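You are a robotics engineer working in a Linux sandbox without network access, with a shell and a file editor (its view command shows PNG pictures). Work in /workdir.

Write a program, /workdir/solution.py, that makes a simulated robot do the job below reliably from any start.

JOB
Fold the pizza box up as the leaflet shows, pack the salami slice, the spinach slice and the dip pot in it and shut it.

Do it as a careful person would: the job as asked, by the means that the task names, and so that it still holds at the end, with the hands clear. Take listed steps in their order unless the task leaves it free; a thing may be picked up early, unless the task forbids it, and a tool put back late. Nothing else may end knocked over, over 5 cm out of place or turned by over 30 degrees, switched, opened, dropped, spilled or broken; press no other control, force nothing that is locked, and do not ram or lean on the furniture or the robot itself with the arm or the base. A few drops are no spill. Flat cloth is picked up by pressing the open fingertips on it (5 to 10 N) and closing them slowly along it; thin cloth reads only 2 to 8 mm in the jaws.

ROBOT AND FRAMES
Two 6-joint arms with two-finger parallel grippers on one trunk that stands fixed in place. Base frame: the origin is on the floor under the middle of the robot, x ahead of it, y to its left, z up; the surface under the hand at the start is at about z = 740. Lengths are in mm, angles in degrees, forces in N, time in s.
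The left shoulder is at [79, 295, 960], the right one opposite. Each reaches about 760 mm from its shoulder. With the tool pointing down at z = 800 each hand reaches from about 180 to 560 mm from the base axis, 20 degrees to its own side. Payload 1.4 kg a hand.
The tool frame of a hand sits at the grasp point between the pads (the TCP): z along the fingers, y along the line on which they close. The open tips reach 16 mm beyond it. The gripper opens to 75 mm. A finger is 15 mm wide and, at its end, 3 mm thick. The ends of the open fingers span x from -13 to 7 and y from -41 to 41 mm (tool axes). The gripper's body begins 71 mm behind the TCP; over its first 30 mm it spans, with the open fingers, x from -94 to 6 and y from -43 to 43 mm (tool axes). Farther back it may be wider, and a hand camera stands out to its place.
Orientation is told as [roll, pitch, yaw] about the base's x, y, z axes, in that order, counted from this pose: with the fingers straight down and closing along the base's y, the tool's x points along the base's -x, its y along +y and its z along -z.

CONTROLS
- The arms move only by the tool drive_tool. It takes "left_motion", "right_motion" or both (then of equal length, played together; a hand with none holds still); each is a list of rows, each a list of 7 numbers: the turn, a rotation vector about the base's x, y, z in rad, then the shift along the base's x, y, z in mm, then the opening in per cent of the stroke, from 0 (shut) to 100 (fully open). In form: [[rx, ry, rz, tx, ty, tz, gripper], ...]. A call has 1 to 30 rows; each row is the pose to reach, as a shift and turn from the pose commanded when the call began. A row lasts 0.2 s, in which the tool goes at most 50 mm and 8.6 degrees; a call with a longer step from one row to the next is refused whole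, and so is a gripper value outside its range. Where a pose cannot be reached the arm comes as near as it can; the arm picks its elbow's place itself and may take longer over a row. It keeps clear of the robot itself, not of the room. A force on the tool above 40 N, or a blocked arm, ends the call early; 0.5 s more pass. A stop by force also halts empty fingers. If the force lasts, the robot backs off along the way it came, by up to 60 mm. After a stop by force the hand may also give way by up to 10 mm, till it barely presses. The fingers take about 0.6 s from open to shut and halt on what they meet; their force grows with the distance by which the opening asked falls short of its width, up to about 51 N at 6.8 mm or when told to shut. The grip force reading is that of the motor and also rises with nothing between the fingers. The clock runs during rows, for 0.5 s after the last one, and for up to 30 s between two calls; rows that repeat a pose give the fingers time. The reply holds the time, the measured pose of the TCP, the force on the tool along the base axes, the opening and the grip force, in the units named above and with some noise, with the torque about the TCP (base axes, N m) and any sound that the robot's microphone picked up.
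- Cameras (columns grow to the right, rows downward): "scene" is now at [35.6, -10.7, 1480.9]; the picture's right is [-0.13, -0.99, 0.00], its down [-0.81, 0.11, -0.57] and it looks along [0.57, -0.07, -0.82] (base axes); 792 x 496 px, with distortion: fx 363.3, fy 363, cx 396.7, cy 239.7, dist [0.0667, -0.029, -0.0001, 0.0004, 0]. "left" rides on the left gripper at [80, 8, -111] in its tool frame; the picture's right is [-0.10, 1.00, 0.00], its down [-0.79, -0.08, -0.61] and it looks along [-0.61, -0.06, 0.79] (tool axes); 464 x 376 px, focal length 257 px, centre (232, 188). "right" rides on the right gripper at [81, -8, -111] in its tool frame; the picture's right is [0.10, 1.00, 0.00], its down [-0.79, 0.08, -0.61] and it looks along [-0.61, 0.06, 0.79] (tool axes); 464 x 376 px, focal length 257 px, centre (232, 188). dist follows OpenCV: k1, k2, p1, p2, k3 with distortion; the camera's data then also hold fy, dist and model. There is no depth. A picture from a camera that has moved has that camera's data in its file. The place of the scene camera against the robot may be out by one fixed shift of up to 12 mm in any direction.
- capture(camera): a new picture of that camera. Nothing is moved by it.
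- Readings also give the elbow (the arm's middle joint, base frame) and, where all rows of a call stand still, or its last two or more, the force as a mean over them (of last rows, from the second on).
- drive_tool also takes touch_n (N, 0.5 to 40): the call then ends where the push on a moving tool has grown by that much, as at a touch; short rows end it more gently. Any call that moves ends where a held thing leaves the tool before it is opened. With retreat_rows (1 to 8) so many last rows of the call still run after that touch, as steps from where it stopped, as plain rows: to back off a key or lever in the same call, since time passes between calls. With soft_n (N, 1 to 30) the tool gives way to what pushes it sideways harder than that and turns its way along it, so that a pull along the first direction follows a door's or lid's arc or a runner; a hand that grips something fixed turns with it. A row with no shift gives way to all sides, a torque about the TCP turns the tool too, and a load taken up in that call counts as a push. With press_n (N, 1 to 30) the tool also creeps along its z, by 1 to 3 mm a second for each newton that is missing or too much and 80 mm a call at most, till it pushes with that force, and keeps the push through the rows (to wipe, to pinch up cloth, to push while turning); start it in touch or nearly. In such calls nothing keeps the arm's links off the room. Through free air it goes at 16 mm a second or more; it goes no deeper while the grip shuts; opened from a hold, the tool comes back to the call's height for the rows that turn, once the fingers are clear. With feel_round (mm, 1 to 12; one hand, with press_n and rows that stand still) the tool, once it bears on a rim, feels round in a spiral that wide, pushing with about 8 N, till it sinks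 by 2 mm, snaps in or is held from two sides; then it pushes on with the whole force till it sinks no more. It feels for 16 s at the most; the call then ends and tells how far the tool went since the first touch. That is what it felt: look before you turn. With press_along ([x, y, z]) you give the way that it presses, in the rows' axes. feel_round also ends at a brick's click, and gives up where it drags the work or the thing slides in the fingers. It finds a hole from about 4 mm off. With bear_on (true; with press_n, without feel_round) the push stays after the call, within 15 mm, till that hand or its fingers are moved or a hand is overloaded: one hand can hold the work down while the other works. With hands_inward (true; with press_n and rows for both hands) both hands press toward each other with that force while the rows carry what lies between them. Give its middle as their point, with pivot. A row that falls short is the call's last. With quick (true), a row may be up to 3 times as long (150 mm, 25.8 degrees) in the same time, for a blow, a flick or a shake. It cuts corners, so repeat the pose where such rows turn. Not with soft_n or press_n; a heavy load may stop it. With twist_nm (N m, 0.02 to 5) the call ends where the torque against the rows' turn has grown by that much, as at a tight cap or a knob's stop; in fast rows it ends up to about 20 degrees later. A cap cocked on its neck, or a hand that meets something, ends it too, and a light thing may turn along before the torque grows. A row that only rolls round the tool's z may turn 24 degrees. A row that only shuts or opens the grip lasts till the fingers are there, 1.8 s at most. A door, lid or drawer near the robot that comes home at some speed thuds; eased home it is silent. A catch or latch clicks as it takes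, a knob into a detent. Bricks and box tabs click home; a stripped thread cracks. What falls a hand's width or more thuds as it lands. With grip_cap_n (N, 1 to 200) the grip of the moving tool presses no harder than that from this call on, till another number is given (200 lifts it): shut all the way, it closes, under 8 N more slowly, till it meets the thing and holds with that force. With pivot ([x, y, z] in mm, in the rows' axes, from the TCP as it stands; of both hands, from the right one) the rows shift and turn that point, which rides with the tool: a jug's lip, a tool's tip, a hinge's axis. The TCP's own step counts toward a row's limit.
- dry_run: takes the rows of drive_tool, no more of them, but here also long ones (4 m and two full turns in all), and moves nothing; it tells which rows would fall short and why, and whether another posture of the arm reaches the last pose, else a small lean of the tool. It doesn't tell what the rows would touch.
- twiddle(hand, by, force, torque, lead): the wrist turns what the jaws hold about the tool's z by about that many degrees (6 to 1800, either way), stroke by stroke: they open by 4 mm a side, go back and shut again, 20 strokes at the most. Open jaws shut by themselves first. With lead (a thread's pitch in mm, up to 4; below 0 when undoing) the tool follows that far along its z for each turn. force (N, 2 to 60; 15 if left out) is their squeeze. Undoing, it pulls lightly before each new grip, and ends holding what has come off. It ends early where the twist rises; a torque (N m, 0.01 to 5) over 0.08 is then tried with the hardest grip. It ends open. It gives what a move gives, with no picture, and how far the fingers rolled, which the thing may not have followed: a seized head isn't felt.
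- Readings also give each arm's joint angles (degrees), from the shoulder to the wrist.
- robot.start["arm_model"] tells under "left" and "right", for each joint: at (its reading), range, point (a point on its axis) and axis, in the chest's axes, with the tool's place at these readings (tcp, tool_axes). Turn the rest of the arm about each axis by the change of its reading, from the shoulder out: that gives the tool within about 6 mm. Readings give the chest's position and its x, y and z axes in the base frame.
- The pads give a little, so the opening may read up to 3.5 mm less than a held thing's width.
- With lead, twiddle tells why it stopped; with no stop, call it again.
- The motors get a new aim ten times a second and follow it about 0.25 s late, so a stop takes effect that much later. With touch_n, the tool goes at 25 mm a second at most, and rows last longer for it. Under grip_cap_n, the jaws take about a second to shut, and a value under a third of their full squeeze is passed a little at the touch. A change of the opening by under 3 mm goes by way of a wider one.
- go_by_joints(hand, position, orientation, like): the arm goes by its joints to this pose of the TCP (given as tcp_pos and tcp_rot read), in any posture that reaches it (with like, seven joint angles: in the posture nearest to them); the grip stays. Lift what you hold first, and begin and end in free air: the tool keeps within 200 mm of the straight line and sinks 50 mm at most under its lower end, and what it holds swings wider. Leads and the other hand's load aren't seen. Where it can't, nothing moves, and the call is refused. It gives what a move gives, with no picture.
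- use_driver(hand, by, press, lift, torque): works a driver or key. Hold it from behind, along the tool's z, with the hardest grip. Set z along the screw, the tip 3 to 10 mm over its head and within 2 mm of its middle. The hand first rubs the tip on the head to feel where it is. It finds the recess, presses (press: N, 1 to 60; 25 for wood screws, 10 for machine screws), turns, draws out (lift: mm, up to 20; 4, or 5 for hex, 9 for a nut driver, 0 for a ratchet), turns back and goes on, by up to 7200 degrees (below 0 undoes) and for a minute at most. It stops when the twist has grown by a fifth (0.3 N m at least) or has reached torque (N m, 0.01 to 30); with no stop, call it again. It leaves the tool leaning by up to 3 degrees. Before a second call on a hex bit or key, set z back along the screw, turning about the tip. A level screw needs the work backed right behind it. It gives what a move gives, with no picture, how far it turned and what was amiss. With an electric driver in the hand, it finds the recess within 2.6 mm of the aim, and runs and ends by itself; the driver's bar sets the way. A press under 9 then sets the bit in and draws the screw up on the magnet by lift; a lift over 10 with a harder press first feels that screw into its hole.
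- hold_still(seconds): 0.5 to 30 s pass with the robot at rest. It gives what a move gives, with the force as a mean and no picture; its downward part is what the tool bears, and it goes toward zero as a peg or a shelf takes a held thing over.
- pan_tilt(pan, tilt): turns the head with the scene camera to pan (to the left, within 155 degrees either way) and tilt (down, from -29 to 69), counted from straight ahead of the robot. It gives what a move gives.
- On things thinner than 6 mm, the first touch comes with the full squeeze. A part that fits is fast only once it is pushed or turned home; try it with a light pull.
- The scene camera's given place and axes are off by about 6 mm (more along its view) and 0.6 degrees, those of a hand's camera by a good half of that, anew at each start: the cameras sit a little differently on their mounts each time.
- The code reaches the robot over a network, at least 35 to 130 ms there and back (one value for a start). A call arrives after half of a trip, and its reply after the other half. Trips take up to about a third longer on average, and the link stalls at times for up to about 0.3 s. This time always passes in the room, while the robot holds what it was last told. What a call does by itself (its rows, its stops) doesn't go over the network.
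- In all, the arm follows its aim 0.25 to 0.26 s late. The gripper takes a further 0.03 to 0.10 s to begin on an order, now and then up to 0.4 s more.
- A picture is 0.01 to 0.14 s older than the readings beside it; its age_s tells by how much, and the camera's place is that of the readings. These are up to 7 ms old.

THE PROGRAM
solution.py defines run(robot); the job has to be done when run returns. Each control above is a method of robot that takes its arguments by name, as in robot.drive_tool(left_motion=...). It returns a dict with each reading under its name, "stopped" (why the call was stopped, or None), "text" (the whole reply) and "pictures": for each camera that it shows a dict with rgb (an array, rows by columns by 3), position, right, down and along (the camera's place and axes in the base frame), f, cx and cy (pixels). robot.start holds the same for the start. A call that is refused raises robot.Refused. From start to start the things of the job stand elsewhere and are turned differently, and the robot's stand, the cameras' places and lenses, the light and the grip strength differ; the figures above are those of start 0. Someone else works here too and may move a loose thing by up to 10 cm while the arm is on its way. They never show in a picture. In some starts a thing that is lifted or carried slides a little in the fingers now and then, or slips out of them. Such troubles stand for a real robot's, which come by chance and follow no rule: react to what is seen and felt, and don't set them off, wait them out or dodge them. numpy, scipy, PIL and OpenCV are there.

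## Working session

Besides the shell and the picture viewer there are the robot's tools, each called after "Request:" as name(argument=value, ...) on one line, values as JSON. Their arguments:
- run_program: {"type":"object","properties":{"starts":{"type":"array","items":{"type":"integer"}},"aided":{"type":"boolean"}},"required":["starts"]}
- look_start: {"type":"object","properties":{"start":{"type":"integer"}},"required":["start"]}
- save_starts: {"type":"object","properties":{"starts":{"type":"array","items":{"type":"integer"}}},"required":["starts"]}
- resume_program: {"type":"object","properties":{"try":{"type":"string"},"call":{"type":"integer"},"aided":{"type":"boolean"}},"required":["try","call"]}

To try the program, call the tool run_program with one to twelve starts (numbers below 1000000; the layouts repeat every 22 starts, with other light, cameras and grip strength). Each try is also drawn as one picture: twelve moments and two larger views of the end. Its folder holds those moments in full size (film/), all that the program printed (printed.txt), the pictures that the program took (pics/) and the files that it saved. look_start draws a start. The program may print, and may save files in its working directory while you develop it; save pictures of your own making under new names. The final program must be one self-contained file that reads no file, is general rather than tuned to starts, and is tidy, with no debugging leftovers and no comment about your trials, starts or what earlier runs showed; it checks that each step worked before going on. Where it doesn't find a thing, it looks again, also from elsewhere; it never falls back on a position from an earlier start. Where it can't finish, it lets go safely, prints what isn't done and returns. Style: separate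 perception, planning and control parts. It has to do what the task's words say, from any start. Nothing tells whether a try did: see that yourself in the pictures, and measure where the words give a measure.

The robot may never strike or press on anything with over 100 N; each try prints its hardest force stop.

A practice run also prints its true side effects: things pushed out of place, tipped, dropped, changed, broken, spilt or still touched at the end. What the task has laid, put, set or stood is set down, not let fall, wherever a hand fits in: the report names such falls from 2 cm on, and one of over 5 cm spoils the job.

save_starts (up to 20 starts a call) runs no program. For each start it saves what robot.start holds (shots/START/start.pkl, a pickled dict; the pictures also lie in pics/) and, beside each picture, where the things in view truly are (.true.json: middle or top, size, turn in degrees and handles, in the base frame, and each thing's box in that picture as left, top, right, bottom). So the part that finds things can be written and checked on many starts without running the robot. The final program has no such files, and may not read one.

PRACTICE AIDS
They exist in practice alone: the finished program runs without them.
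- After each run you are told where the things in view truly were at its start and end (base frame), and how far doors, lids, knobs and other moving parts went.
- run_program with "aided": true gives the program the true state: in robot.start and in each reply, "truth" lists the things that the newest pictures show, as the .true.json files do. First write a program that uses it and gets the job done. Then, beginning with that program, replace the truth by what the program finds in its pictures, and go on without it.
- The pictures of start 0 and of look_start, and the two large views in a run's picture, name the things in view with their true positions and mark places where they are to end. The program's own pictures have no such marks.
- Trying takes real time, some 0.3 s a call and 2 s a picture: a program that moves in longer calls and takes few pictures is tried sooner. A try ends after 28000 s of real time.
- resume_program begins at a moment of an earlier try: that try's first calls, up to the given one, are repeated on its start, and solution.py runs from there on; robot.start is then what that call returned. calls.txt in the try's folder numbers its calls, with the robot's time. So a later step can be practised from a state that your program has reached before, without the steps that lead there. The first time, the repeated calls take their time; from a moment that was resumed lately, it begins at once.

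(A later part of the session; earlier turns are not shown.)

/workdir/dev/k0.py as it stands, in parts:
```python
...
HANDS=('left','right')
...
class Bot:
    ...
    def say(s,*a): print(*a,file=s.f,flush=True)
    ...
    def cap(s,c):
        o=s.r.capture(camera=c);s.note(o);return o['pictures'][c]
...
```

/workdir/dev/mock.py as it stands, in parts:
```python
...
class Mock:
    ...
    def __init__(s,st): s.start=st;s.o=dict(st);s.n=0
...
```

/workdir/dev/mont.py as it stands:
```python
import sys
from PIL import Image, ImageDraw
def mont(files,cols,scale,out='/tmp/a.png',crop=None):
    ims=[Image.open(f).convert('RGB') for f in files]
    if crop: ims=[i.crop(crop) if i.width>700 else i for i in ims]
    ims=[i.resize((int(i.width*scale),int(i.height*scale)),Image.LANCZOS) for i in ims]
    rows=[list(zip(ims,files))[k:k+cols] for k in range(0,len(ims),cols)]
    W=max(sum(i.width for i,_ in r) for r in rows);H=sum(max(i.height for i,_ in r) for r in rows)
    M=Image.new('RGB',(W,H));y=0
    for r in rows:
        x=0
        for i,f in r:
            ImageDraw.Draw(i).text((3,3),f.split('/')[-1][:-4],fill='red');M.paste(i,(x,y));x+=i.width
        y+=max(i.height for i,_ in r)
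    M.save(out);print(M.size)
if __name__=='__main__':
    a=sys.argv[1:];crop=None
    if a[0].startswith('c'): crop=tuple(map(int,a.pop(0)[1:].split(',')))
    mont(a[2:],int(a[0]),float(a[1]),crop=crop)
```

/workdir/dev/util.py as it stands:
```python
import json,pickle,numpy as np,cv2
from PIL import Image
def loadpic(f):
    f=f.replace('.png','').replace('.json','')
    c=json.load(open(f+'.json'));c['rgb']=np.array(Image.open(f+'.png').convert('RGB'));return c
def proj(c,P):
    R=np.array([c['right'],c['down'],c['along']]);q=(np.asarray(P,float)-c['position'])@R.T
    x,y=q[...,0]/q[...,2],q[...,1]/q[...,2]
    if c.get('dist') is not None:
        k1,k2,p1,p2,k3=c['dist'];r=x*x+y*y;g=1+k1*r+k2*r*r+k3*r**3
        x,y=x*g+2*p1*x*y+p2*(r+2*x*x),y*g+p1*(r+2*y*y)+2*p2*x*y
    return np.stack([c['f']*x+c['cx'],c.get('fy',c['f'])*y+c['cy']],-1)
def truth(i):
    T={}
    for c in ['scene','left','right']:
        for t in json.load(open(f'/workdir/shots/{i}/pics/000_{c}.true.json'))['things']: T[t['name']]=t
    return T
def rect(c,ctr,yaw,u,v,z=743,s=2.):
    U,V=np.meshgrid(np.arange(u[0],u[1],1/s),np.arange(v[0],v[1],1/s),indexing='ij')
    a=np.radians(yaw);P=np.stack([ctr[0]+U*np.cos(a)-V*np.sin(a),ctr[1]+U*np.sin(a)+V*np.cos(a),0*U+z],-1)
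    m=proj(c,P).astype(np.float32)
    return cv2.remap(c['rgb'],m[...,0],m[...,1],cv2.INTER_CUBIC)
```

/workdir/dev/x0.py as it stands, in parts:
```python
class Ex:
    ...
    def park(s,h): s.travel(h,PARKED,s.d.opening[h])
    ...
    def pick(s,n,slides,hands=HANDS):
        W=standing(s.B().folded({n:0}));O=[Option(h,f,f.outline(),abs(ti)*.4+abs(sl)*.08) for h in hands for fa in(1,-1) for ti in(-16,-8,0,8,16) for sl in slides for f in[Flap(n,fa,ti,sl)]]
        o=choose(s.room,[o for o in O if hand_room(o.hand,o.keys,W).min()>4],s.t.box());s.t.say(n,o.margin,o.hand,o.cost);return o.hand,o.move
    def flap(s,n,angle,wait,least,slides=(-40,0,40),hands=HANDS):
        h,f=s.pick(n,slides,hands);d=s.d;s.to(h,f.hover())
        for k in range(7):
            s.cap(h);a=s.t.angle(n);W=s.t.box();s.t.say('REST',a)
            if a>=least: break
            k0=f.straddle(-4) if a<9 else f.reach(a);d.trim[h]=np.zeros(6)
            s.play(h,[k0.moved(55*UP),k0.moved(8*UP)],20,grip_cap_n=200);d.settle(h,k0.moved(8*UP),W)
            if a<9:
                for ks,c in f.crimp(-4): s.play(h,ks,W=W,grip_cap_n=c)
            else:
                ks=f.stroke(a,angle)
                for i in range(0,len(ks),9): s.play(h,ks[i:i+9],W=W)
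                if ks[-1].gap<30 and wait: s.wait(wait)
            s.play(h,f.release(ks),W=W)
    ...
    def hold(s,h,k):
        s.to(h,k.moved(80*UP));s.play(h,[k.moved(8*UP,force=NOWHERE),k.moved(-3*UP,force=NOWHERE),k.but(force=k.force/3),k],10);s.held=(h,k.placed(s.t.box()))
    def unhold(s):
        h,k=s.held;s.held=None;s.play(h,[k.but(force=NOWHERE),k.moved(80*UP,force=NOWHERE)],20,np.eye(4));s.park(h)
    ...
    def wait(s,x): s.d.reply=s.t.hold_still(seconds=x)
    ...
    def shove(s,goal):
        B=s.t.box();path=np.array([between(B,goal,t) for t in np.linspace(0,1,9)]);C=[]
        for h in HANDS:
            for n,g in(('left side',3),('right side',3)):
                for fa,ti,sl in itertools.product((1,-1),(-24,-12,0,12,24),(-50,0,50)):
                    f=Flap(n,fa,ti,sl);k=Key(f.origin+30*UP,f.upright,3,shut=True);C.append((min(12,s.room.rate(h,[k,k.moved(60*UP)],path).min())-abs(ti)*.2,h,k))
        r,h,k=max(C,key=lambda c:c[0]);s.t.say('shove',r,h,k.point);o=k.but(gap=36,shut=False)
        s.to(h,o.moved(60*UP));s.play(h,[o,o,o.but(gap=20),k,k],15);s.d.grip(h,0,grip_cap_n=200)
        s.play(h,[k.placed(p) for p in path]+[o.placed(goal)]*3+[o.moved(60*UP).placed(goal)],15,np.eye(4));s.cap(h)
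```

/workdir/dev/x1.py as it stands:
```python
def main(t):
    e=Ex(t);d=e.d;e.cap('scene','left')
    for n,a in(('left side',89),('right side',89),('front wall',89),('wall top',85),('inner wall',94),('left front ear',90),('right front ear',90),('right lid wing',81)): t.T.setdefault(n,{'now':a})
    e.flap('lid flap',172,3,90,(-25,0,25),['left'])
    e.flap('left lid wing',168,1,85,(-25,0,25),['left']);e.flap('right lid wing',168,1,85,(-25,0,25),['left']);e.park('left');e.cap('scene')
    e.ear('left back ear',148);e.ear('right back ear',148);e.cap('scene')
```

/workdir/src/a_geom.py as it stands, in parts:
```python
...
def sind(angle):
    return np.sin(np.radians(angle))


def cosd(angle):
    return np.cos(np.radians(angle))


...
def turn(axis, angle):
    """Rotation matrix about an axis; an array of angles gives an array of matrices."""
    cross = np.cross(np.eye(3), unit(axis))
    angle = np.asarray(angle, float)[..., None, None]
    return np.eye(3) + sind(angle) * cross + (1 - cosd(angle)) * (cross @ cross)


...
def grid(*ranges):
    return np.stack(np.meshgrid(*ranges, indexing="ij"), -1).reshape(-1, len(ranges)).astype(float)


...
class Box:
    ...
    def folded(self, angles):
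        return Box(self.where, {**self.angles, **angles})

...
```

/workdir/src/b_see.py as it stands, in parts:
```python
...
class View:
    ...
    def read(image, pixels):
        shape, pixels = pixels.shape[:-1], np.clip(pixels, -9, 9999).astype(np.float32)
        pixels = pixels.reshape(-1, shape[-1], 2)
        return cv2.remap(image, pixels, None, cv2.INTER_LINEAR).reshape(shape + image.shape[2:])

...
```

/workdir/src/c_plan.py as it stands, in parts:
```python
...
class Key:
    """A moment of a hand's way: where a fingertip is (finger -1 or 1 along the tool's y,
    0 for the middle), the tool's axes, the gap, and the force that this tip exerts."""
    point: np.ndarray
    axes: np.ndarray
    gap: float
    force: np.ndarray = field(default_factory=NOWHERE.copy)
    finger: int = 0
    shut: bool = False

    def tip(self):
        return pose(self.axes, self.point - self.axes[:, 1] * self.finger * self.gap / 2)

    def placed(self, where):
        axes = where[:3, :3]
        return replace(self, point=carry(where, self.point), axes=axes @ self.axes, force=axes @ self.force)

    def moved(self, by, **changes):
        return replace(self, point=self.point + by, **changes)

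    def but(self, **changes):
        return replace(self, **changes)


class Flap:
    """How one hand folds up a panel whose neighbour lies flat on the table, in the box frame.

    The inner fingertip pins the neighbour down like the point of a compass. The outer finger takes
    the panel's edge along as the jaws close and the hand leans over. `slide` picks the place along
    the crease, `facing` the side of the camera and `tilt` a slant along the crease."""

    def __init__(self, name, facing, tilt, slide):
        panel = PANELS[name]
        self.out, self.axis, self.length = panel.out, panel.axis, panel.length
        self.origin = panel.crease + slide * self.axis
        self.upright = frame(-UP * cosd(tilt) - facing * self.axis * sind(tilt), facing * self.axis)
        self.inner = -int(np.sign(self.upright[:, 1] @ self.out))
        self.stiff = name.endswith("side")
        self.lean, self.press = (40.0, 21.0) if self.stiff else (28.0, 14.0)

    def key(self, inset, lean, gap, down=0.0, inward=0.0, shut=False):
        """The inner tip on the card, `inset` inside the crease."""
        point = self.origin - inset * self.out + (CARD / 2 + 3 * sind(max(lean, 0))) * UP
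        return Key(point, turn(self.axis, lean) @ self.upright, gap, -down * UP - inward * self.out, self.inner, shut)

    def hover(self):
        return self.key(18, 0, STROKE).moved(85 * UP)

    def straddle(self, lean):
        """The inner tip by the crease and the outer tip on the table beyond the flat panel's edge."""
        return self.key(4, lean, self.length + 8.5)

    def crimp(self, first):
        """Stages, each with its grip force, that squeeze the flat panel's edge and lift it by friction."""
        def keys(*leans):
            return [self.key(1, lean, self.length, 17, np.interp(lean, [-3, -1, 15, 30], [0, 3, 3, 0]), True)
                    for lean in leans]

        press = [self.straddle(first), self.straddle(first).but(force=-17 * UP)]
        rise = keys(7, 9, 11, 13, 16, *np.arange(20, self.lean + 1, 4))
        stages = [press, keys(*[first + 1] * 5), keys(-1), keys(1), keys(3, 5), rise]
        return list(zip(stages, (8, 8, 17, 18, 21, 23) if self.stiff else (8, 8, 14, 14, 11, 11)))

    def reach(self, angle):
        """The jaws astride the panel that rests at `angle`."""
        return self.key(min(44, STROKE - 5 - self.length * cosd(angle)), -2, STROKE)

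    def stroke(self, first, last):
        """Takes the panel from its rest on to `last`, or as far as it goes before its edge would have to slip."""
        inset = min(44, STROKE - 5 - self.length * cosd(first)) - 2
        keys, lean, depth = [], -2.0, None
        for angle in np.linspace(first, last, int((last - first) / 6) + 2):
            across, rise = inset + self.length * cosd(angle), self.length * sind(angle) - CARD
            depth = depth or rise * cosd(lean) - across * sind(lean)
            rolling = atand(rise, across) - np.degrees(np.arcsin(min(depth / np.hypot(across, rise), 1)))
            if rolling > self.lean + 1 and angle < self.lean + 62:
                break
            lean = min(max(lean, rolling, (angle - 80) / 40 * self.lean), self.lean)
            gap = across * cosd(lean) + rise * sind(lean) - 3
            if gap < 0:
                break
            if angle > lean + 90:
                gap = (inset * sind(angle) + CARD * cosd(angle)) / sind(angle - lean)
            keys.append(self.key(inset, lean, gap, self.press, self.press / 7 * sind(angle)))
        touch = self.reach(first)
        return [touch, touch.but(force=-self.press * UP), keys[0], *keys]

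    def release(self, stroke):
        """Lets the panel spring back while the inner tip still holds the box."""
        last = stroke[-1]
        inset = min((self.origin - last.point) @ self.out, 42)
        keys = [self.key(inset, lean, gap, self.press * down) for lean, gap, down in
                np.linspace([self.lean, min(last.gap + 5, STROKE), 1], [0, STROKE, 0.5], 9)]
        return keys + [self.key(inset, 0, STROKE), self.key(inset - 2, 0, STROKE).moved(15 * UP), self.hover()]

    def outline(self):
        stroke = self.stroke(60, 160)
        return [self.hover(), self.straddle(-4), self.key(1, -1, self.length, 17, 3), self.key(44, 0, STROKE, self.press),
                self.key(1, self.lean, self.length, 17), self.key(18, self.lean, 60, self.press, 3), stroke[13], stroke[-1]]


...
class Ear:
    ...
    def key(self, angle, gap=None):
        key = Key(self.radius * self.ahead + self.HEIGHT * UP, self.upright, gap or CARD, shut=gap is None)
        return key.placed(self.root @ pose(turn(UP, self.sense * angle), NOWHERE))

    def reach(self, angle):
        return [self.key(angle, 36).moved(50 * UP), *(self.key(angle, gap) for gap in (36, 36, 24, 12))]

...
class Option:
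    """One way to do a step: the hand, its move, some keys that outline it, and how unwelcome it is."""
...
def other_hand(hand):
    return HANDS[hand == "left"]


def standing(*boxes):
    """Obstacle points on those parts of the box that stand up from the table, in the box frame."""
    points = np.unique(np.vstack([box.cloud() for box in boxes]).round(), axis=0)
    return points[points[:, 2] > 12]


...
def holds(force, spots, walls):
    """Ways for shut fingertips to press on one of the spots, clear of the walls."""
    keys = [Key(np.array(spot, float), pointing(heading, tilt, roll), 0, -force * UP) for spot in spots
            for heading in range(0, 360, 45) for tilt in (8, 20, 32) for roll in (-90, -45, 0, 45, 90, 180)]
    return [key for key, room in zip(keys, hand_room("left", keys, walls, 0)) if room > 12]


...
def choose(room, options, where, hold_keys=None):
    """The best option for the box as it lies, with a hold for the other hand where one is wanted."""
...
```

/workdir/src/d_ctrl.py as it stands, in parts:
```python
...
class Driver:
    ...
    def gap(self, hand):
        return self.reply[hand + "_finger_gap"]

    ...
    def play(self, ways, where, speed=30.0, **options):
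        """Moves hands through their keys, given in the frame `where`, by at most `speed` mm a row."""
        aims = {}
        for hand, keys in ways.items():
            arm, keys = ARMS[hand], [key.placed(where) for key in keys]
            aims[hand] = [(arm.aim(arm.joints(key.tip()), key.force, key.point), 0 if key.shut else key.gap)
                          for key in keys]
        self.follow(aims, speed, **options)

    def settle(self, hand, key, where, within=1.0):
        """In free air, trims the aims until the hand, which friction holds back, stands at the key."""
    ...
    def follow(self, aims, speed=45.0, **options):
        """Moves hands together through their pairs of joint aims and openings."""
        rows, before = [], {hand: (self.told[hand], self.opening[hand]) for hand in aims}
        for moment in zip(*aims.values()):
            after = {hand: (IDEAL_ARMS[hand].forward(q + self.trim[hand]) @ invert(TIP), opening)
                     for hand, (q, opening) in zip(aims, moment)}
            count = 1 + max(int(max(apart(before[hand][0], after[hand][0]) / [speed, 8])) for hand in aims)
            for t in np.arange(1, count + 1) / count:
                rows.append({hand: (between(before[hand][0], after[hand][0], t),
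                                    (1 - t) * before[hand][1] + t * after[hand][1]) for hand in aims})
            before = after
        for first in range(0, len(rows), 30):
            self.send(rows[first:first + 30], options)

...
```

Request:
resume_program(try="055_start2", call=188, aided=true)

```text
start 2: the program ran to its end; ended at 594 s after 69 calls; force stops 1, the hardest at 40 N; side effects: none; picture: runs/056_start2/film.png
truly, at the start (base frame, mm): pizza box middle [393.0, 113.0, 741.0], turned 47.0 degrees; salami slice middle [577.0, -106.0, 760.0], turned -117.0 degrees; pizza box inside top [391.0, 114.0, 743.0], turned 47.0 degrees; spinach slice middle [655.0, -151.0, 760.0], turned -123.0 degrees; dip pot middle [734.0, -191.0, 762.0], turned -110.0 degrees; pizza box left front ear middle [402.0, -56.0, 741.0], turned to -0.0 degrees (shut 90.0, open 0.0); pizza box left back ear middle [225.0, 111.0, 741.0], turned to 0.0 degrees (shut 90.0, open 0.0); pizza box left side middle [313.0, 28.0, 741.0], turned to 0.0 degrees (shut 90.0, open 0.0); pizza box back wall middle [304.0, 196.0, 741.0], turned to -0.0 degrees (shut 90.0, open 0.0); pizza box left lid wing middle [144.0, 200.0, 741.0], turned to 0.0 degrees (shut 90.0, open 0.0); pizza box inner wall middle [521.0, -8.0, 741.0], turned to 0.0 degrees (shut 90.0, open 0.0); pizza box wall top middle [501.0, 10.0, 741.0], turned to -0.0 degrees (shut 90.0, open 0.0); pizza box front wall middle [481.0, 30.0, 741.0], turned to -0.0 degrees (shut 90.0, open 0.0); pizza box lid middle [220.0, 275.0, 741.0], turned to 0.0 degrees (shut 90.0, open 0.0); pizza box right back ear middle [384.0, 280.0, 741.0], turned to 0.0 degrees (shut 90.0, open 0.0); pizza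 box right side middle [472.0, 197.0, 741.0], turned to 0.0 degrees (shut 90.0, open 0.0)
truly, at the end (base frame, mm): pizza box middle [423.0, -32.0, 741.0], turned 18.0 degrees; salami slice middle [578.0, -108.0, 760.0], turned -117.0 degrees; pizza box inside top [423.0, -31.0, 743.0], turned 18.0 degrees; spinach slice middle [656.0, -152.0, 760.0], turned -123.0 degrees; dip pot middle [735.0, -191.0, 762.0], turned -110.0 degrees; pizza box left lid wing middle [249.0, 165.0, 742.0], turned to 0.3 degrees (shut 90.0, open 0.0); pizza box lid middle [351.0, 194.0, 741.0], turned to 0.0 degrees (shut 90.0, open 0.0); pizza box left back ear middle [299.0, 55.0, 766.0], turned to -0.7 degrees (shut 90.0, open 0.0); pizza box lid flap middle [318.0, 299.0, 750.0], turned to 23.7 degrees (shut 90.0, open 0.0); pizza box back wall middle [386.0, 83.0, 741.0], turned to -0.0 degrees (shut 90.0, open 0.0); pizza box right lid wing middle [436.0, 224.0, 760.0], turned to 80.9 degrees (shut 90.0, open 0.0); pizza box right back ear middle [477.0, 111.0, 766.0], turned to -5.0 degrees (shut 90.0, open 0.0); pizza box left side middle [336.0, -60.0, 766.0], turned to 88.9 degrees (shut 90.0, open 0.0); pizza box right side middle [511.0, -4.0, 766.0], turned to 89.0 degrees (shut 90.0, open 0.0); pizza box inner wall middle [450.0, -118.0, 767.0], turned to 94.1 degrees (shut 90.0, open 0.0); pizza box wall top middle [452.0, -121.0, 791.0], turned to 85.0 degrees (shut 90.0, open 0.0)
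truly, parts that move: pizza box left front ear turns from 90 (shut) to 0 (open) degrees: -0 at the start, -0 to 89.6 on the way, 89.6 at the end; pizza box left back ear turns from 90 (shut) to 0 (open) degrees: 0 at the start, -0.7 to 0 on the way, -0.7 at the end; pizza box left side turns from 90 (shut) to 0 (open) degrees: 0 at the start, 0 to 89 on the way, 88.9 at the end; pizza box back wall turns from 90 (shut) to 0 (open) degrees: -0 at the start, -0.3 to -0 on the way, -0 at the end; pizza box left lid wing turns from 90 (shut) to 0 (open) degrees: 0 at the start, 0 to 0.3 on the way, 0.3 at the end; pizza box inner wall turns from 90 (shut) to 0 (open) degrees: 0 at the start, 0 to 94.1 on the way, 94.1 at the end; pizza box wall top turns from 90 (shut) to 0 (open) degrees: -0 at the start, -0 to 85.1 on the way, 85 at the end; pizza box front wall turns from 90 (shut) to 0 (open) degrees: -0 at the start, -0 to 89.4 on the way, 89.4 at the end
```

```bash
cd /workdir/dev; ./lg | grep -E "=|^[a-zA-Z/]|heard|reach"
```

```text
/workdir/runs/056_start2
0 pb=420,-8,19 ls=89 lfe=90 wt=85 iw=94 fw=89 rs=89 rbe=-5
lid flap 12.600504765359716 left 0.0
3 l g75/0 F-1,0,0 @1,348,91 rfe=90 rlw=81
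REST 0.2
10 l g42/7 F1,1,16 @1,349,1 pb=419,-7,19
12 l g42/14 F0,4,20 @1,347,3 lf=4
13 l g42/12 F-1,5,17 @1,346,4 lf=8
14 l g37/12 F1,1,16 @1,344,12 pb=420,-8,19 lf=30
15 l g75/0 F2,-1,-2 @3,350,85 lf=10
REST 10.1
21 l g60/1 F-2,6,14 @3,331,11 pb=419,-7,19 lf=40
22 l g54/0 F-1,5,12 @3,326,15 lf=14
REST 14.3
30 l g60/2 F-3,4,15 @1,330,11 pb=419,-5,19 lf=43
31 l g52/0 F-1,3,14 @2,331,16 pb=421,-11,19 lf=17
REST 17.3
38 l g59/0 F0,5,14 @2,331,10 pb=420,-10,19 lf=45
39 l g50/0 F0,3,14 @3,330,15 pb=422,-15,19 lf=19
REST 19.1
47 l g59/1 F-1,5,13 @1,331,10 pb=422,-14,19 lf=43
48 l g50/0 F0,4,13 @2,331,15 pb=424,-20,19 lf=20
49 l g75/0 F1,-1,0 @0,353,87 pb=424,-21,19
REST 19.8
53 l g59/0 F0,5,14 @0,330,10 pb=424,-20,19 lf=48
54 l g51/1 F-1,4,14 @-5,331,15 pb=425,-25,18 lf=52
55 l g75/0 F2,-1,-1 @-9,350,85 lf=22
REST 22.0
62 l g58/0 F-1,4,16 @1,329,10 pb=425,-24,18 lf=50
63 l g46/0 F1,2,14 @6,331,14 pb=423,-32,18 lf=24
left lid wing 13.591793385011279 left 0.0
REST 0.3
TROUBLE a move ended early: stopped in row 2 (left hand): the force on the tool passed its limit at 40 N (the readings are from after the stop); the commanded pose is now the measured one
```

```bash
cd /workdir/dev; ./lg | tail -9; ./lg | sed -n '16,22p'; python3 mont.py 2 .9 ../runs/056_start2/film/11*.png $(ls ../runs/056_start2/pics/*left.png | tail -1)
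```

```text
64 l g75/0 F3,-1,-1 @4,355,87
left lid wing 13.591793385011279 left 0.0
65 l g75/0 F2,0,0 @-105,250,91
REST 0.3
67 l g49/0 F0,0,1 @-107,248,13
68 l g49/0 F1,-2,0 @-108,250,10
69 l g49/0 F1,1,1 @-109,251,2 stops so far: 1, the hardest at 40 N stopped in row 2 (left hand): the force on the tool passed its limit at 40 N (the readings are from after the stop); the commanded pose is now the measured one
TROUBLE a move ended early: stopped in row 2 (left hand): the force on the tool passed its limit at 40 N (the readings are from after the stop); the commanded pose is now the measured one

15 l g75/0 F2,-1,-2 @3,350,85 lf=10
REST 10.1
17 l g75/0 F2,0,0 @2,337,14
18 l g75/0 F0,0,0 @-2,336,10
19 l g75/0 F-1,-1,1 @0,336,8
20 l g75/0 F-1,0,0 @1,336,9
21 l g60/1 F-2,6,14 @3,331,11 pb=419,-7,19 lf=40
(993, 360)
```

View /tmp/a.png

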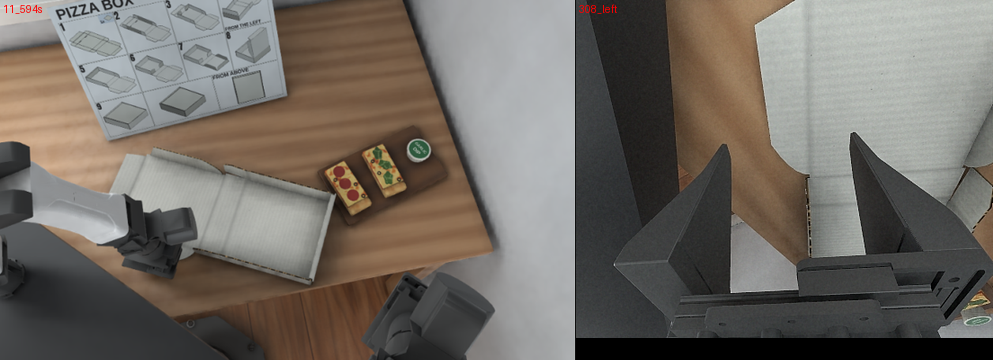

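```bash
cd /workdir; python3 - <<'E'
s=open('src/c_plan.py').read()
s=s.replace("    shut: bool = False\n","    squeeze: float = 0.0\n")
s=s.replace("the gap, and the force that this tip exerts.","the gap, the force that this tip exerts,\n    and by how much the jaws are told to close beyond the gap.")
s=s.replace('''        return replace(self, **changes)
''','''        return replace(self, **changes)

    def idle(self, above=0.0):
        return self.moved(above * UP, force=NOWHERE)

    def touchdown(self):
        """Comes down softly before the force builds up."""
        return [self.idle(2), self.idle(-2), self.idle(-3), *(self.but(force=self.force * t) for t in (0.25, 0.55, 1))]
''')
s=s.replace("inward=0.0, shut=False):","inward=0.0, squeeze=0.0):").replace("self.inner, shut)","self.inner, squeeze)").replace("[0, 3, 3, 0]), True)","[0, 3, 3, 0]), STROKE)")
s=s.replace("press = [self.straddle(first), self.straddle(first).but(force=-17 * UP)]","press = self.straddle(first).but(force=-17 * UP).touchdown()")
s=s.replace("shut=gap is None)","squeeze=0 if gap else STROKE)")
s=s.replace("(40.0, 21.0) if self.stiff else (28.0, 14.0)","(40.0, 21.0) if self.stiff else (30.0, 18.0)")
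s=s.replace("keys, lean, depth = [], -2.0, None","by_edge, by_face, lean, depth = [], [], -2.0, None")
s=s.replace('''            gap = across * cosd(lean) + rise * sind(lean) - 3
            if gap < 0:
                break
''','''            gap = across * cosd(lean) + rise * sind(lean) - 2
            if gap < 1:
                break
''')
s=s.replace('''            keys.append(self.key(inset, lean, gap, self.press, self.press / 7 * sind(angle)))
        touch = self.reach(first)
        return [touch, touch.but(force=-self.press * UP), keys[0], *keys]
''','''            squeeze = np.interp(angle, [70, 110], [8, 1.5])
            (by_edge if angle < 105 else by_face).append(self.key(inset, lean, gap, self.press, 0, squeeze))
        touch = self.reach(first).but(force=-self.press * UP).touchdown()
        return [(touch + by_edge[:1] * 3 + by_edge, 9 if self.stiff else 8)] + [(by_face, 18)] * bool(by_face)
''')
s=s.replace("stroke = self.stroke(60, 160)","stroke = self.stroke(60, 160)[-1][0]").replace("stroke[13], stroke[-1]","stroke[2], stroke[-1]")
open('src/c_plan.py','w').write(s)
s=open('src/d_ctrl.py').read()
s=s.replace("0 if key.shut else key.gap)","key.gap - key.squeeze)").replace("@ invert(TIP), opening)\n","@ invert(TIP), max(opening, 0))\n")
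open('src/d_ctrl.py','w').write(s)
s=open('dev/x0.py').read()
s=s.replace('''                ks=f.stroke(a,angle)
                for i in range(0,len(ks),9): s.play(h,ks[i:i+9],W=W)
''','''                for ks,c in f.stroke(a,angle):
                    for i in range(0,len(ks),13): s.play(h,ks[i:i+13],W=W,grip_cap_n=c)
''').replace("3,shut=True)","3,squeeze=75)").replace("shut=False","squeeze=0")
open('dev/x0.py','w').write(s)
E
cd dev;  ./mk x0 x1; python3 mock.py 55 9 | grep -v REST; python3 mock.py 55 62 | grep -v REST | head -3
```

```text
lid flap 12.600504765359716 left 0.0
 left lid wing 10.58949124942437 left 0.0
 right lid wing 13.718156440661808 left 0.0
 left back ear 0 95 left 5.485949064721552 2.0
 left back ear 52.25000000000001 148 left 11.37266578059748 2.0
 right back ear 0 148 left 12.06155588407497 0.0
 mock done
lid flap 14.369095958779607 left 0.0
 left lid wing 13.503952770217847 left 0.0
 right lid wing 15.505359459520186 left 0.0
```

Request:
resume_program(try="055_start2", call=188, aided=true)

```text
start 2: the program ran to its end; ended at 606 s after 70 calls; force stops 0; side effects: pizza box lid is still touched; picture: runs/057_start2/film.png
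truly, at the start (base frame, mm): pizza box middle [393.0, 113.0, 741.0], turned 47.0 degrees; salami slice middle [577.0, -106.0, 760.0], turned -117.0 degrees; pizza box inside top [391.0, 114.0, 743.0], turned 47.0 degrees; spinach slice middle [655.0, -151.0, 760.0], turned -123.0 degrees; dip pot middle [734.0, -191.0, 762.0], turned -110.0 degrees; pizza box left front ear middle [402.0, -56.0, 741.0], turned to -0.0 degrees (shut 90.0, open 0.0); pizza box left back ear middle [225.0, 111.0, 741.0], turned to 0.0 degrees (shut 90.0, open 0.0); pizza box left side middle [313.0, 28.0, 741.0], turned to 0.0 degrees (shut 90.0, open 0.0); pizza box back wall middle [304.0, 196.0, 741.0], turned to -0.0 degrees (shut 90.0, open 0.0); pizza box left lid wing middle [144.0, 200.0, 741.0], turned to 0.0 degrees (shut 90.0, open 0.0); pizza box inner wall middle [521.0, -8.0, 741.0], turned to 0.0 degrees (shut 90.0, open 0.0); pizza box wall top middle [501.0, 10.0, 741.0], turned to -0.0 degrees (shut 90.0, open 0.0); pizza box front wall middle [481.0, 30.0, 741.0], turned to -0.0 degrees (shut 90.0, open 0.0); pizza box lid middle [220.0, 275.0, 741.0], turned to 0.0 degrees (shut 90.0, open 0.0); pizza box right back ear middle [384.0, 280.0, 741.0], turned to 0.0 degrees (shut 90.0, open 0.0); pizza box right side middle [472.0, 197.0, 741.0], turned to 0.0 degrees (shut 90.0, open 0.0)
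truly, at the end (base frame, mm): pizza box middle [421.0, -20.0, 742.0], turned 19.0 degrees; salami slice middle [577.0, -106.0, 760.0], turned -117.0 degrees; pizza box inside top [421.0, -18.0, 743.0], turned 19.0 degrees; spinach slice middle [655.0, -151.0, 760.0], turned -123.0 degrees; dip pot middle [734.0, -191.0, 762.0], turned -110.0 degrees; pizza box left lid wing middle [241.0, 172.0, 744.0], turned to 6.3 degrees (shut 90.0, open 0.0); pizza box lid middle [342.0, 204.0, 741.0], turned to 0.1 degrees (shut 90.0, open 0.0); pizza box left back ear middle [294.0, 64.0, 766.0], turned to -0.6 degrees (shut 90.0, open 0.0); pizza box lid flap middle [313.0, 287.0, 761.0], turned to 99.7 degrees (shut 90.0, open 0.0); pizza box back wall middle [381.0, 95.0, 742.0], turned to -0.1 degrees (shut 90.0, open 0.0); pizza box right lid wing middle [426.0, 237.0, 761.0], turned to 80.9 degrees (shut 90.0, open 0.0); pizza box left side middle [335.0, -50.0, 766.0], turned to 88.9 degrees (shut 90.0, open 0.0); pizza box right back ear middle [470.0, 126.0, 766.0], turned to -4.9 degrees (shut 90.0, open 0.0); pizza box right side middle [508.0, 11.0, 766.0], turned to 89.0 degrees (shut 90.0, open 0.0); pizza box inner wall middle [451.0, -104.0, 767.0], turned to 94.1 degrees (shut 90.0, open 0.0); pizza box wall top middle [452.0, -108.0, 791.0], turned to 85.0 degrees (shut 90.0, open 0.0)
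truly, parts that move: pizza box left front ear turns from 90 (shut) to 0 (open) degrees: -0 at the start, -0 to 89.6 on the way, 89.6 at the end; pizza box left back ear turns from 90 (shut) to 0 (open) degrees: 0 at the start, -0.7 to 0 on the way, -0.6 at the end; pizza box left side turns from 90 (shut) to 0 (open) degrees: 0 at the start, 0 to 89 on the way, 88.9 at the end; pizza box back wall turns from 90 (shut) to 0 (open) degrees: -0 at the start, -0.6 to -0 on the way, -0.1 at the end; pizza box left lid wing turns from 90 (shut) to 0 (open) degrees: 0 at the start, 0 to 8.3 on the way, 6.3 at the end; pizza box inner wall turns from 90 (shut) to 0 (open) degrees: 0 at the start, 0 to 94.1 on the way, 94.1 at the end; pizza box wall top turns from 90 (shut) to 0 (open) degrees: -0 at the start, -0 to 85.1 on the way, 85 at the end; pizza box front wall turns from 90 (shut) to 0 (open) degrees: -0 at the start, -0 to 89.4 on the way, 89.4 at the end
```

```bash
cd /workdir/dev; ./lg | grep -E "=|^[a-zA-Z/]|heard|reach"
```

```text
/workdir/runs/057_start2
0 pb=420,-8,19 ls=89 lfe=90 wt=85 iw=94 fw=89 rs=89 rbe=-5
lid flap 12.600504765359716 left 0.0
3 l g75/0 F-3,1,-1 @1,348,92 rfe=90 rlw=81
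REST 0.2
11 l g39/9 F0,0,14 @3,350,2 pb=419,-7,19
12 l g39/9 F1,3,17 @3,348,2 lf=2
13 l g39/9 F0,4,17 @3,348,3 lf=4
14 l g39/8 F-1,4,15 @3,347,5 lf=8
15 l g37/7 F0,2,15 @3,344,12 lf=31
16 l g74/0 F0,0,-2 @-1,352,87 pb=419,-8,19 lf=9
REST 8.9
23 l g42/11 F1,0,16 @2,348,1 pb=419,-6,19
24 l g42/10 F0,4,16 @1,346,2 lf=10
25 l g42/10 F0,5,16 @1,346,3 lf=13
26 l g42/9 F1,4,19 @1,345,4 lf=17
27 l g37/14 F2,-1,16 @2,344,12 pb=419,-8,19 lf=39
28 l g75/0 F-1,1,-1 @1,348,88 lf=14
REST 13.8
33 l g66/8 F0,1,17 @0,332,7 pb=419,-7,19 lf=31
34 l g47/3 F-2,4,18 @1,334,15 pb=422,-15,19 lf=52
35 l g73/0 F-1,-1,-1 @0,358,87 pb=423,-17,19 lf=26
REST 26.0
42 l g62/7 F1,1,17 @2,329,7 pb=423,-16,19 lf=43
43 l g35/0 F3,0,15 @3,323,12 pb=423,-19,19 lf=90
44 l g13/0 F0,4,15 @3,315,6 lf=121
45 lf=124
46 l g75/0 F0,0,-1 @2,351,87 pb=424,-20,19 lf=69
REST 69.4
52 l g44/11 F-2,2,18 @2,307,4 pb=423,-19,19 lf=99
53 l g39/2 F0,0,17 @2,302,9 lf=121
54 l g6/17 F0,1,18 @2,288,4 lf=172
56 l g74/0 F-2,-1,-1 @0,347,88 lf=100
REST 99.7
left lid wing 12.043390028969402 left 0.0
REST 0.3
65 l g42/6 F-1,-1,17 @-107,249,1 pb=422,-19,19
67 l g42/13 F-5,2,16 @-105,248,3 llw=4
68 l g42/13 F-5,1,15 @-105,248,4 llw=8
69 l g21/0 F0,3,14 @-94,246,7 pb=421,-19,19 llw=6
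70 l g75/0 F0,0,12 @-124,247,6 pb=421,-20,19 left hand out of reach, approached as far as the arm can: row 9 (row 9: the arm would meet the robot's body; short by 4.0 mm and 3.0 degrees)
TROUBLE a move ended early: out of reach
```

```bash
cd /workdir; python3 - <<'E'
s=open('src/c_plan.py').read()
s=s.replace("def __init__(self, name, facing, tilt, slide):","def __init__(self, name, facing, tilt, slide, lean=40.0):")
s=s.replace("(40.0, 21.0) if self.stiff else (30.0, 18.0)","lean, 22.0 if self.stiff else 18.0")
a=s.index("        inset = min((self.origin - last.point)");b=s.index("    def outline")
s=s[:a]+'''        inset = (self.origin - last.point) @ self.out
        wide = min(inset + self.length + 8, STROKE)
        keys = [self.key(inset, *stage) for stage in np.linspace([self.lean, last.gap + 5, -last.force[2]], [0, wide, 8], 9)]
        return keys + [keys[-1].idle(), keys[-1].idle(15), keys[-1].idle(60), self.hover()]

'''+s[b:]
s=s.replace("9 if self.stiff else 8)]","9 if self.stiff else 7)]")
open('src/c_plan.py','w').write(s)
s=open('dev/x0.py').read()
s=s.replace("a<9","a<8").replace("abs(ti)*.4+abs(sl)*.08)","abs(ti)*.4+abs(sl)*.08+(40-le)*.4)").replace("for f in[Flap(n,fa,ti,sl)]","for le in((40,) if 'side' in n else(30,40)) for f in[Flap(n,fa,ti,sl,le)]")
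open('dev/x0.py','w').write(s)
E
cd dev; sed -i "s/    e.flap('lid flap'.*//" x1.py; ./mk x0 x1; python3 mock.py 57 57 | grep -v REST; sed -n '244,246p' ../runs/057_start2/calls.txt
```

```text
left lid wing 12.043390028969402 left 0.0
 right lid wing 16.771311397577502 left 0.0
 left back ear 0 95 left 6.1934027615269684 2.0
 left back ear 52.25000000000001 148 left 10.585403215859152 2.0
 right back ear 0 148 left 11.524112970854361 0.0
 mock done
244 586.5 s drive_tool
245 586.6 s capture
246 590.0 s drive_tool
```

Request:
resume_program(try="057_start2", call=245, aided=true)

```text
start 2: the program ran to its end; ended at 826 s after 106 calls; force stops 0; side effects: none; picture: runs/058_start2/film.png
truly, at the start (base frame, mm): pizza box middle [393.0, 113.0, 741.0], turned 47.0 degrees; salami slice middle [577.0, -106.0, 760.0], turned -117.0 degrees; pizza box inside top [391.0, 114.0, 743.0], turned 47.0 degrees; spinach slice middle [655.0, -151.0, 760.0], turned -123.0 degrees; dip pot middle [734.0, -191.0, 762.0], turned -110.0 degrees; pizza box left front ear middle [402.0, -56.0, 741.0], turned to -0.0 degrees (shut 90.0, open 0.0); pizza box left back ear middle [225.0, 111.0, 741.0], turned to 0.0 degrees (shut 90.0, open 0.0); pizza box left side middle [313.0, 28.0, 741.0], turned to 0.0 degrees (shut 90.0, open 0.0); pizza box back wall middle [304.0, 196.0, 741.0], turned to -0.0 degrees (shut 90.0, open 0.0); pizza box left lid wing middle [144.0, 200.0, 741.0], turned to 0.0 degrees (shut 90.0, open 0.0); pizza box inner wall middle [521.0, -8.0, 741.0], turned to 0.0 degrees (shut 90.0, open 0.0); pizza box wall top middle [501.0, 10.0, 741.0], turned to -0.0 degrees (shut 90.0, open 0.0); pizza box front wall middle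 [481.0, 30.0, 741.0], turned to -0.0 degrees (shut 90.0, open 0.0); pizza box lid middle [220.0, 275.0, 741.0], turned to 0.0 degrees (shut 90.0, open 0.0); pizza box right back ear middle [384.0, 280.0, 741.0], turned to 0.0 degrees (shut 90.0, open 0.0); pizza box right side middle [472.0, 197.0, 741.0], turned to 0.0 degrees (shut 90.0, open 0.0)
truly, at the end (base frame, mm): pizza box middle [425.0, -9.0, 741.0], turned 14.0 degrees; salami slice middle [579.0, -107.0, 760.0], turned -117.0 degrees; pizza box inside top [425.0, -7.0, 743.0], turned 14.0 degrees; spinach slice middle [656.0, -152.0, 760.0], turned -123.0 degrees; dip pot middle [735.0, -191.0, 762.0], turned -110.0 degrees; pizza box lid flap middle [346.0, 307.0, 761.0], turned to 99.4 degrees (shut 90.0, open 0.0); pizza box left lid wing middle [282.0, 203.0, 761.0], turned to 87.7 degrees (shut 90.0, open 0.0); pizza box lid middle [368.0, 221.0, 742.0], turned to -0.0 degrees (shut 90.0, open 0.0); pizza box right lid wing middle [450.0, 245.0, 761.0], turned to 95.3 degrees (shut 90.0, open 0.0); pizza box wall top middle [448.0, -100.0, 791.0], turned to 84.3 degrees (shut 90.0, open 0.0); pizza box left back ear middle [340.0, 67.0, 767.0], turned to 87.4 degrees (shut 90.0, open 0.0); pizza box front wall middle [449.0, -103.0, 766.0], turned to 89.4 degrees (shut 90.0, open 0.0); pizza box inner wall middle [447.0, -96.0, 767.0], turned to 94.8 degrees (shut 90.0, open 0.0); pizza box leaflet middle [605.0, 340.0, 873.0], turned -40.0 degrees; pizza box back wall middle [396.0, 109.0, 742.0], turned to 0.0 degrees (shut 90.0, open 0.0); pizza box right back ear middle [465.0, 97.0, 767.0], turned to 89.7 degrees (shut 90.0, open 0.0)
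truly, parts that move: pizza box left front ear turns from 90 (shut) to 0 (open) degrees: -0 at the start, -0 to 89.6 on the way, 89.6 at the end; pizza box left back ear turns from 90 (shut) to 0 (open) degrees: 0 at the start, -0.7 to 147.7 on the way, 87.4 at the end; pizza box left side turns from 90 (shut) to 0 (open) degrees: 0 at the start, 0 to 89 on the way, 88.9 at the end; pizza box back wall turns from 90 (shut) to 0 (open) degrees: -0 at the start, -1.4 to 0.1 on the way, 0 at the end; pizza box left lid wing turns from 90 (shut) to 0 (open) degrees: 0 at the start, 0 to 159.3 on the way, 87.7 at the end; pizza box inner wall turns from 90 (shut) to 0 (open) degrees: 0 at the start, 0 to 94.8 on the way, 94.8 at the end; pizza box wall top turns from 90 (shut) to 0 (open) degrees: -0 at the start, -0 to 85.1 on the way, 84.3 at the end; pizza box front wall turns from 90 (shut) to 0 (open) degrees: -0 at the start, -0 to 89.4 on the way, 89.4 at the end
```

```bash
cd /workdir/dev; ./lg | grep -E "=|^[a-zA-Z/]|heard|reach"
```

```text
/workdir/runs/058_start2
0 pb=423,-19,19 lf=100 rlw=81 rbe=-5 ls=89 rs=89 wt=85 fw=89
left lid wing 12.043390028969402 left 0.0
3 l g74/0 F-2,2,0 @-105,251,89 iw=94 lfe=90 rfe=90
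REST 0.3
10 l g36/15 F-4,-1,16 @-108,249,2 llw=2
11 l g36/14 F-5,0,16 @-108,249,3 llw=4
12 l g36/15 F-4,0,16 @-107,249,4 llw=8
13 l g0/12 F-3,2,14 @-88,247,2 pb=421,-20,19 llw=0
REST 0.2
19 l g42/6 F0,-2,19 @-105,253,1 pb=421,-20,20
20 l g41/14 F-4,1,17 @-104,252,2 llw=2
21 l g41/14 F-4,1,16 @-104,252,2 llw=4
22 l g41/13 F-4,1,16 @-103,252,4 llw=8
23 l g20/0 F-1,1,16 @-90,251,9 llw=13
24 l g75/0 F-1,-1,-2 @-105,251,86 pb=420,-20,20
REST 12.7
31 l g63/6 F-1,-1,15 @-92,247,8 pb=420,-21,20 llw=24
32 l g44/2 F-2,-1,12 @-88,247,17 pb=423,-22,19 llw=58
33 l g75/0 F1,0,-3 @-119,249,87 pb=425,-21,18 llw=29
REST 28.6
39 l g60/6 F-1,-1,17 @-88,249,7 pb=425,-22,18 llw=42
40 l g36/13 F1,-3,14 @-98,245,13 pb=429,-21,15 llw=59
41 l g34/14 F-5,-2,18 @-95,245,15 llw=70
43 l g75/0 F3,-2,-2 @-125,244,84 pb=430,-20,15 llw=37
REST 36.9
49 l g61/6 F-1,-1,18 @-81,249,6 pb=428,-21,15 llw=57
50 l g36/0 F2,0,16 @-68,248,10 rlw=80 llw=106
51 l g10/9 F-1,0,16 @-58,248,5 llw=159
53 l g75/0 F0,0,-2 @-107,251,86 pb=428,-20,15 llw=88
REST 87.9
right lid wing 8.556618501959179 left 0.0
REST 80.5
59 l g45/0 F-1,-3,23 @62,249,9 pb=429,-20,15 rlw=104
60 l g39/0 F0,-1,21 @58,250,9 rlw=120
61 l g6/0 F0,1,17 @47,251,3 rlw=171
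63 l g75/0 F-3,2,0 @107,250,86 rlw=96
REST 95.5
left back ear 0 70 left 14.0 0.0
73 l g2/51 F2,2,0 @-54,104,31 r g0/39 F0,0,11 @-1,-46,2 pb=425,-19,17 lbe=71 ls=88
74 pb=424,-19,17 ls=89 wt=84 iw=95
75 l g32/0 F1,0,-1 @-64,121,78 r g0/39 F-1,0,10 @-2,-48,1 pb=421,-17,19 lbe=40
left back ear 38.5 148 left 10.286823319044984 2.0
81 r g0/38 F-1,0,11 @48,-48,1 rlw=95
85 l g3/51 F0,0,0 @-73,114,33 pb=420,-17,19 lbe=37
86 l g2/51 F-1,8,1 @-77,68,35 r g0/39 F0,-1,13 @49,-48,2 pb=419,-18,19/1 lbe=147
87 pb=419,-19,20/1 lbe=148
88 l g32/0 F-1,1,-2 @-61,97,80 r g0/39 F1,-1,12 @49,-48,1 pb=418,-21,21 lbe=88
right back ear 0 148 left 12.061568471804023 0.0
97 l g12/0 F-1,2,1 @97,131,33 r g0/39 F3,0,12 @48,-48,1 rbe=-6
98 l g3/51 F-2,1,1 @92,131,34 pb=419,-19,20 lbe=87 rbe=3
99 l g2/51 F0,0,2 @74,60,34 r g0/39 F1,1,9 @48,-47,2 pb=423,-13,16 rbe=151
101 l g32/0 F-6,5,-1 @51,93,81 r g0/39 F1,1,10 @47,-49,1 pb=426,-9,14 rbe=90
104 r g0/39 F-7,-1,-1 @41,-49,80 pb=425,-9,14
105 r g0/38 F1,1,1 @-173,-258,327 lf=99
```

```bash
cd /workdir/dev; cat > x2.py <<'E'
def lidkey(f,beta,lam,r,lean,force,drop=0):
    d=lambda a:cosd(a)*Y+sind(a)*UP
    return Key(f.origin+49*d(beta)+r*d(beta+lam)+3*d(beta+lam-90)*(drop==0)+(5*Y-drop*UP)*(drop>0),turn(X,lean)@f.upright,0,force)
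def sweepA(f,lean):
    K=[]
    for th in [0,0,0,0,1,2,4,6,9,12,16,20]+list(range(25,91,5)):
        K.append(lidkey(f,.57*th,.43*th,183.5,lean,-Y*np.interp(th,[0,10,30,90],[4.5,4,2,1.3])-UP*np.interp(th,[0,1],[1.5,0]),np.interp(th,[0,15,60],[1,6,30])))
    K=[K[0].idle(70).moved(14*Y),K[0].idle(6).moved(14*Y),K[0].idle(-1).moved(12*Y),K[0].idle(-1)]+K
    return K+[lidkey(f,.57*th,.43*th,150,lean,-1.5*Y) for th in range(95,126,5)]
def main(t):
    e=Ex(t);d=e.d;e.cap('scene');B=t.box();box=Box(B).folded({n:90 for n in PANELS if n not in('floor','lid','back wall') and 'tab' not in n})
    O=[Option(h,K,K[::5]+K[-1:],abs(ti)*.2+(le+24)*.3) for h in HANDS for fa in(1,-1) for ti in(-15,0,15) for le in(-24,-16) for K in[sweepA(Flap('back wall',fa,ti,0),le)]]
    H=holds(14,grid((-50,0,50),(-30,0),[3]),standing(box,box.folded({'back wall':75,'lid':55})))
    o=choose(e.room,O,B,H);t.say(o.hand,o.margin,o.cost);h,K=o.hand,o.move
    e.hold(other_hand(h),o.hold);e.to(h,K[0]);e.cap(h);e.play(h,K[1:2],20);d.settle(h,K[1],B)
    for i in range(2,len(K),7): e.play(h,K[i:i+7],15,B)
    e.cap('scene');e.wait(3);e.play(h,[k.idle() for k in K[:-18:-1]]+[K[-17].idle(60).moved(30*Y)],20,B);e.cap(h,'scene');e.park(h);e.unhold();e.cap('scene')
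E
./mk x0 x2; python3 mock.py 58 -1
```

```text
left 12.35516908938726 5.4
 mock done
```

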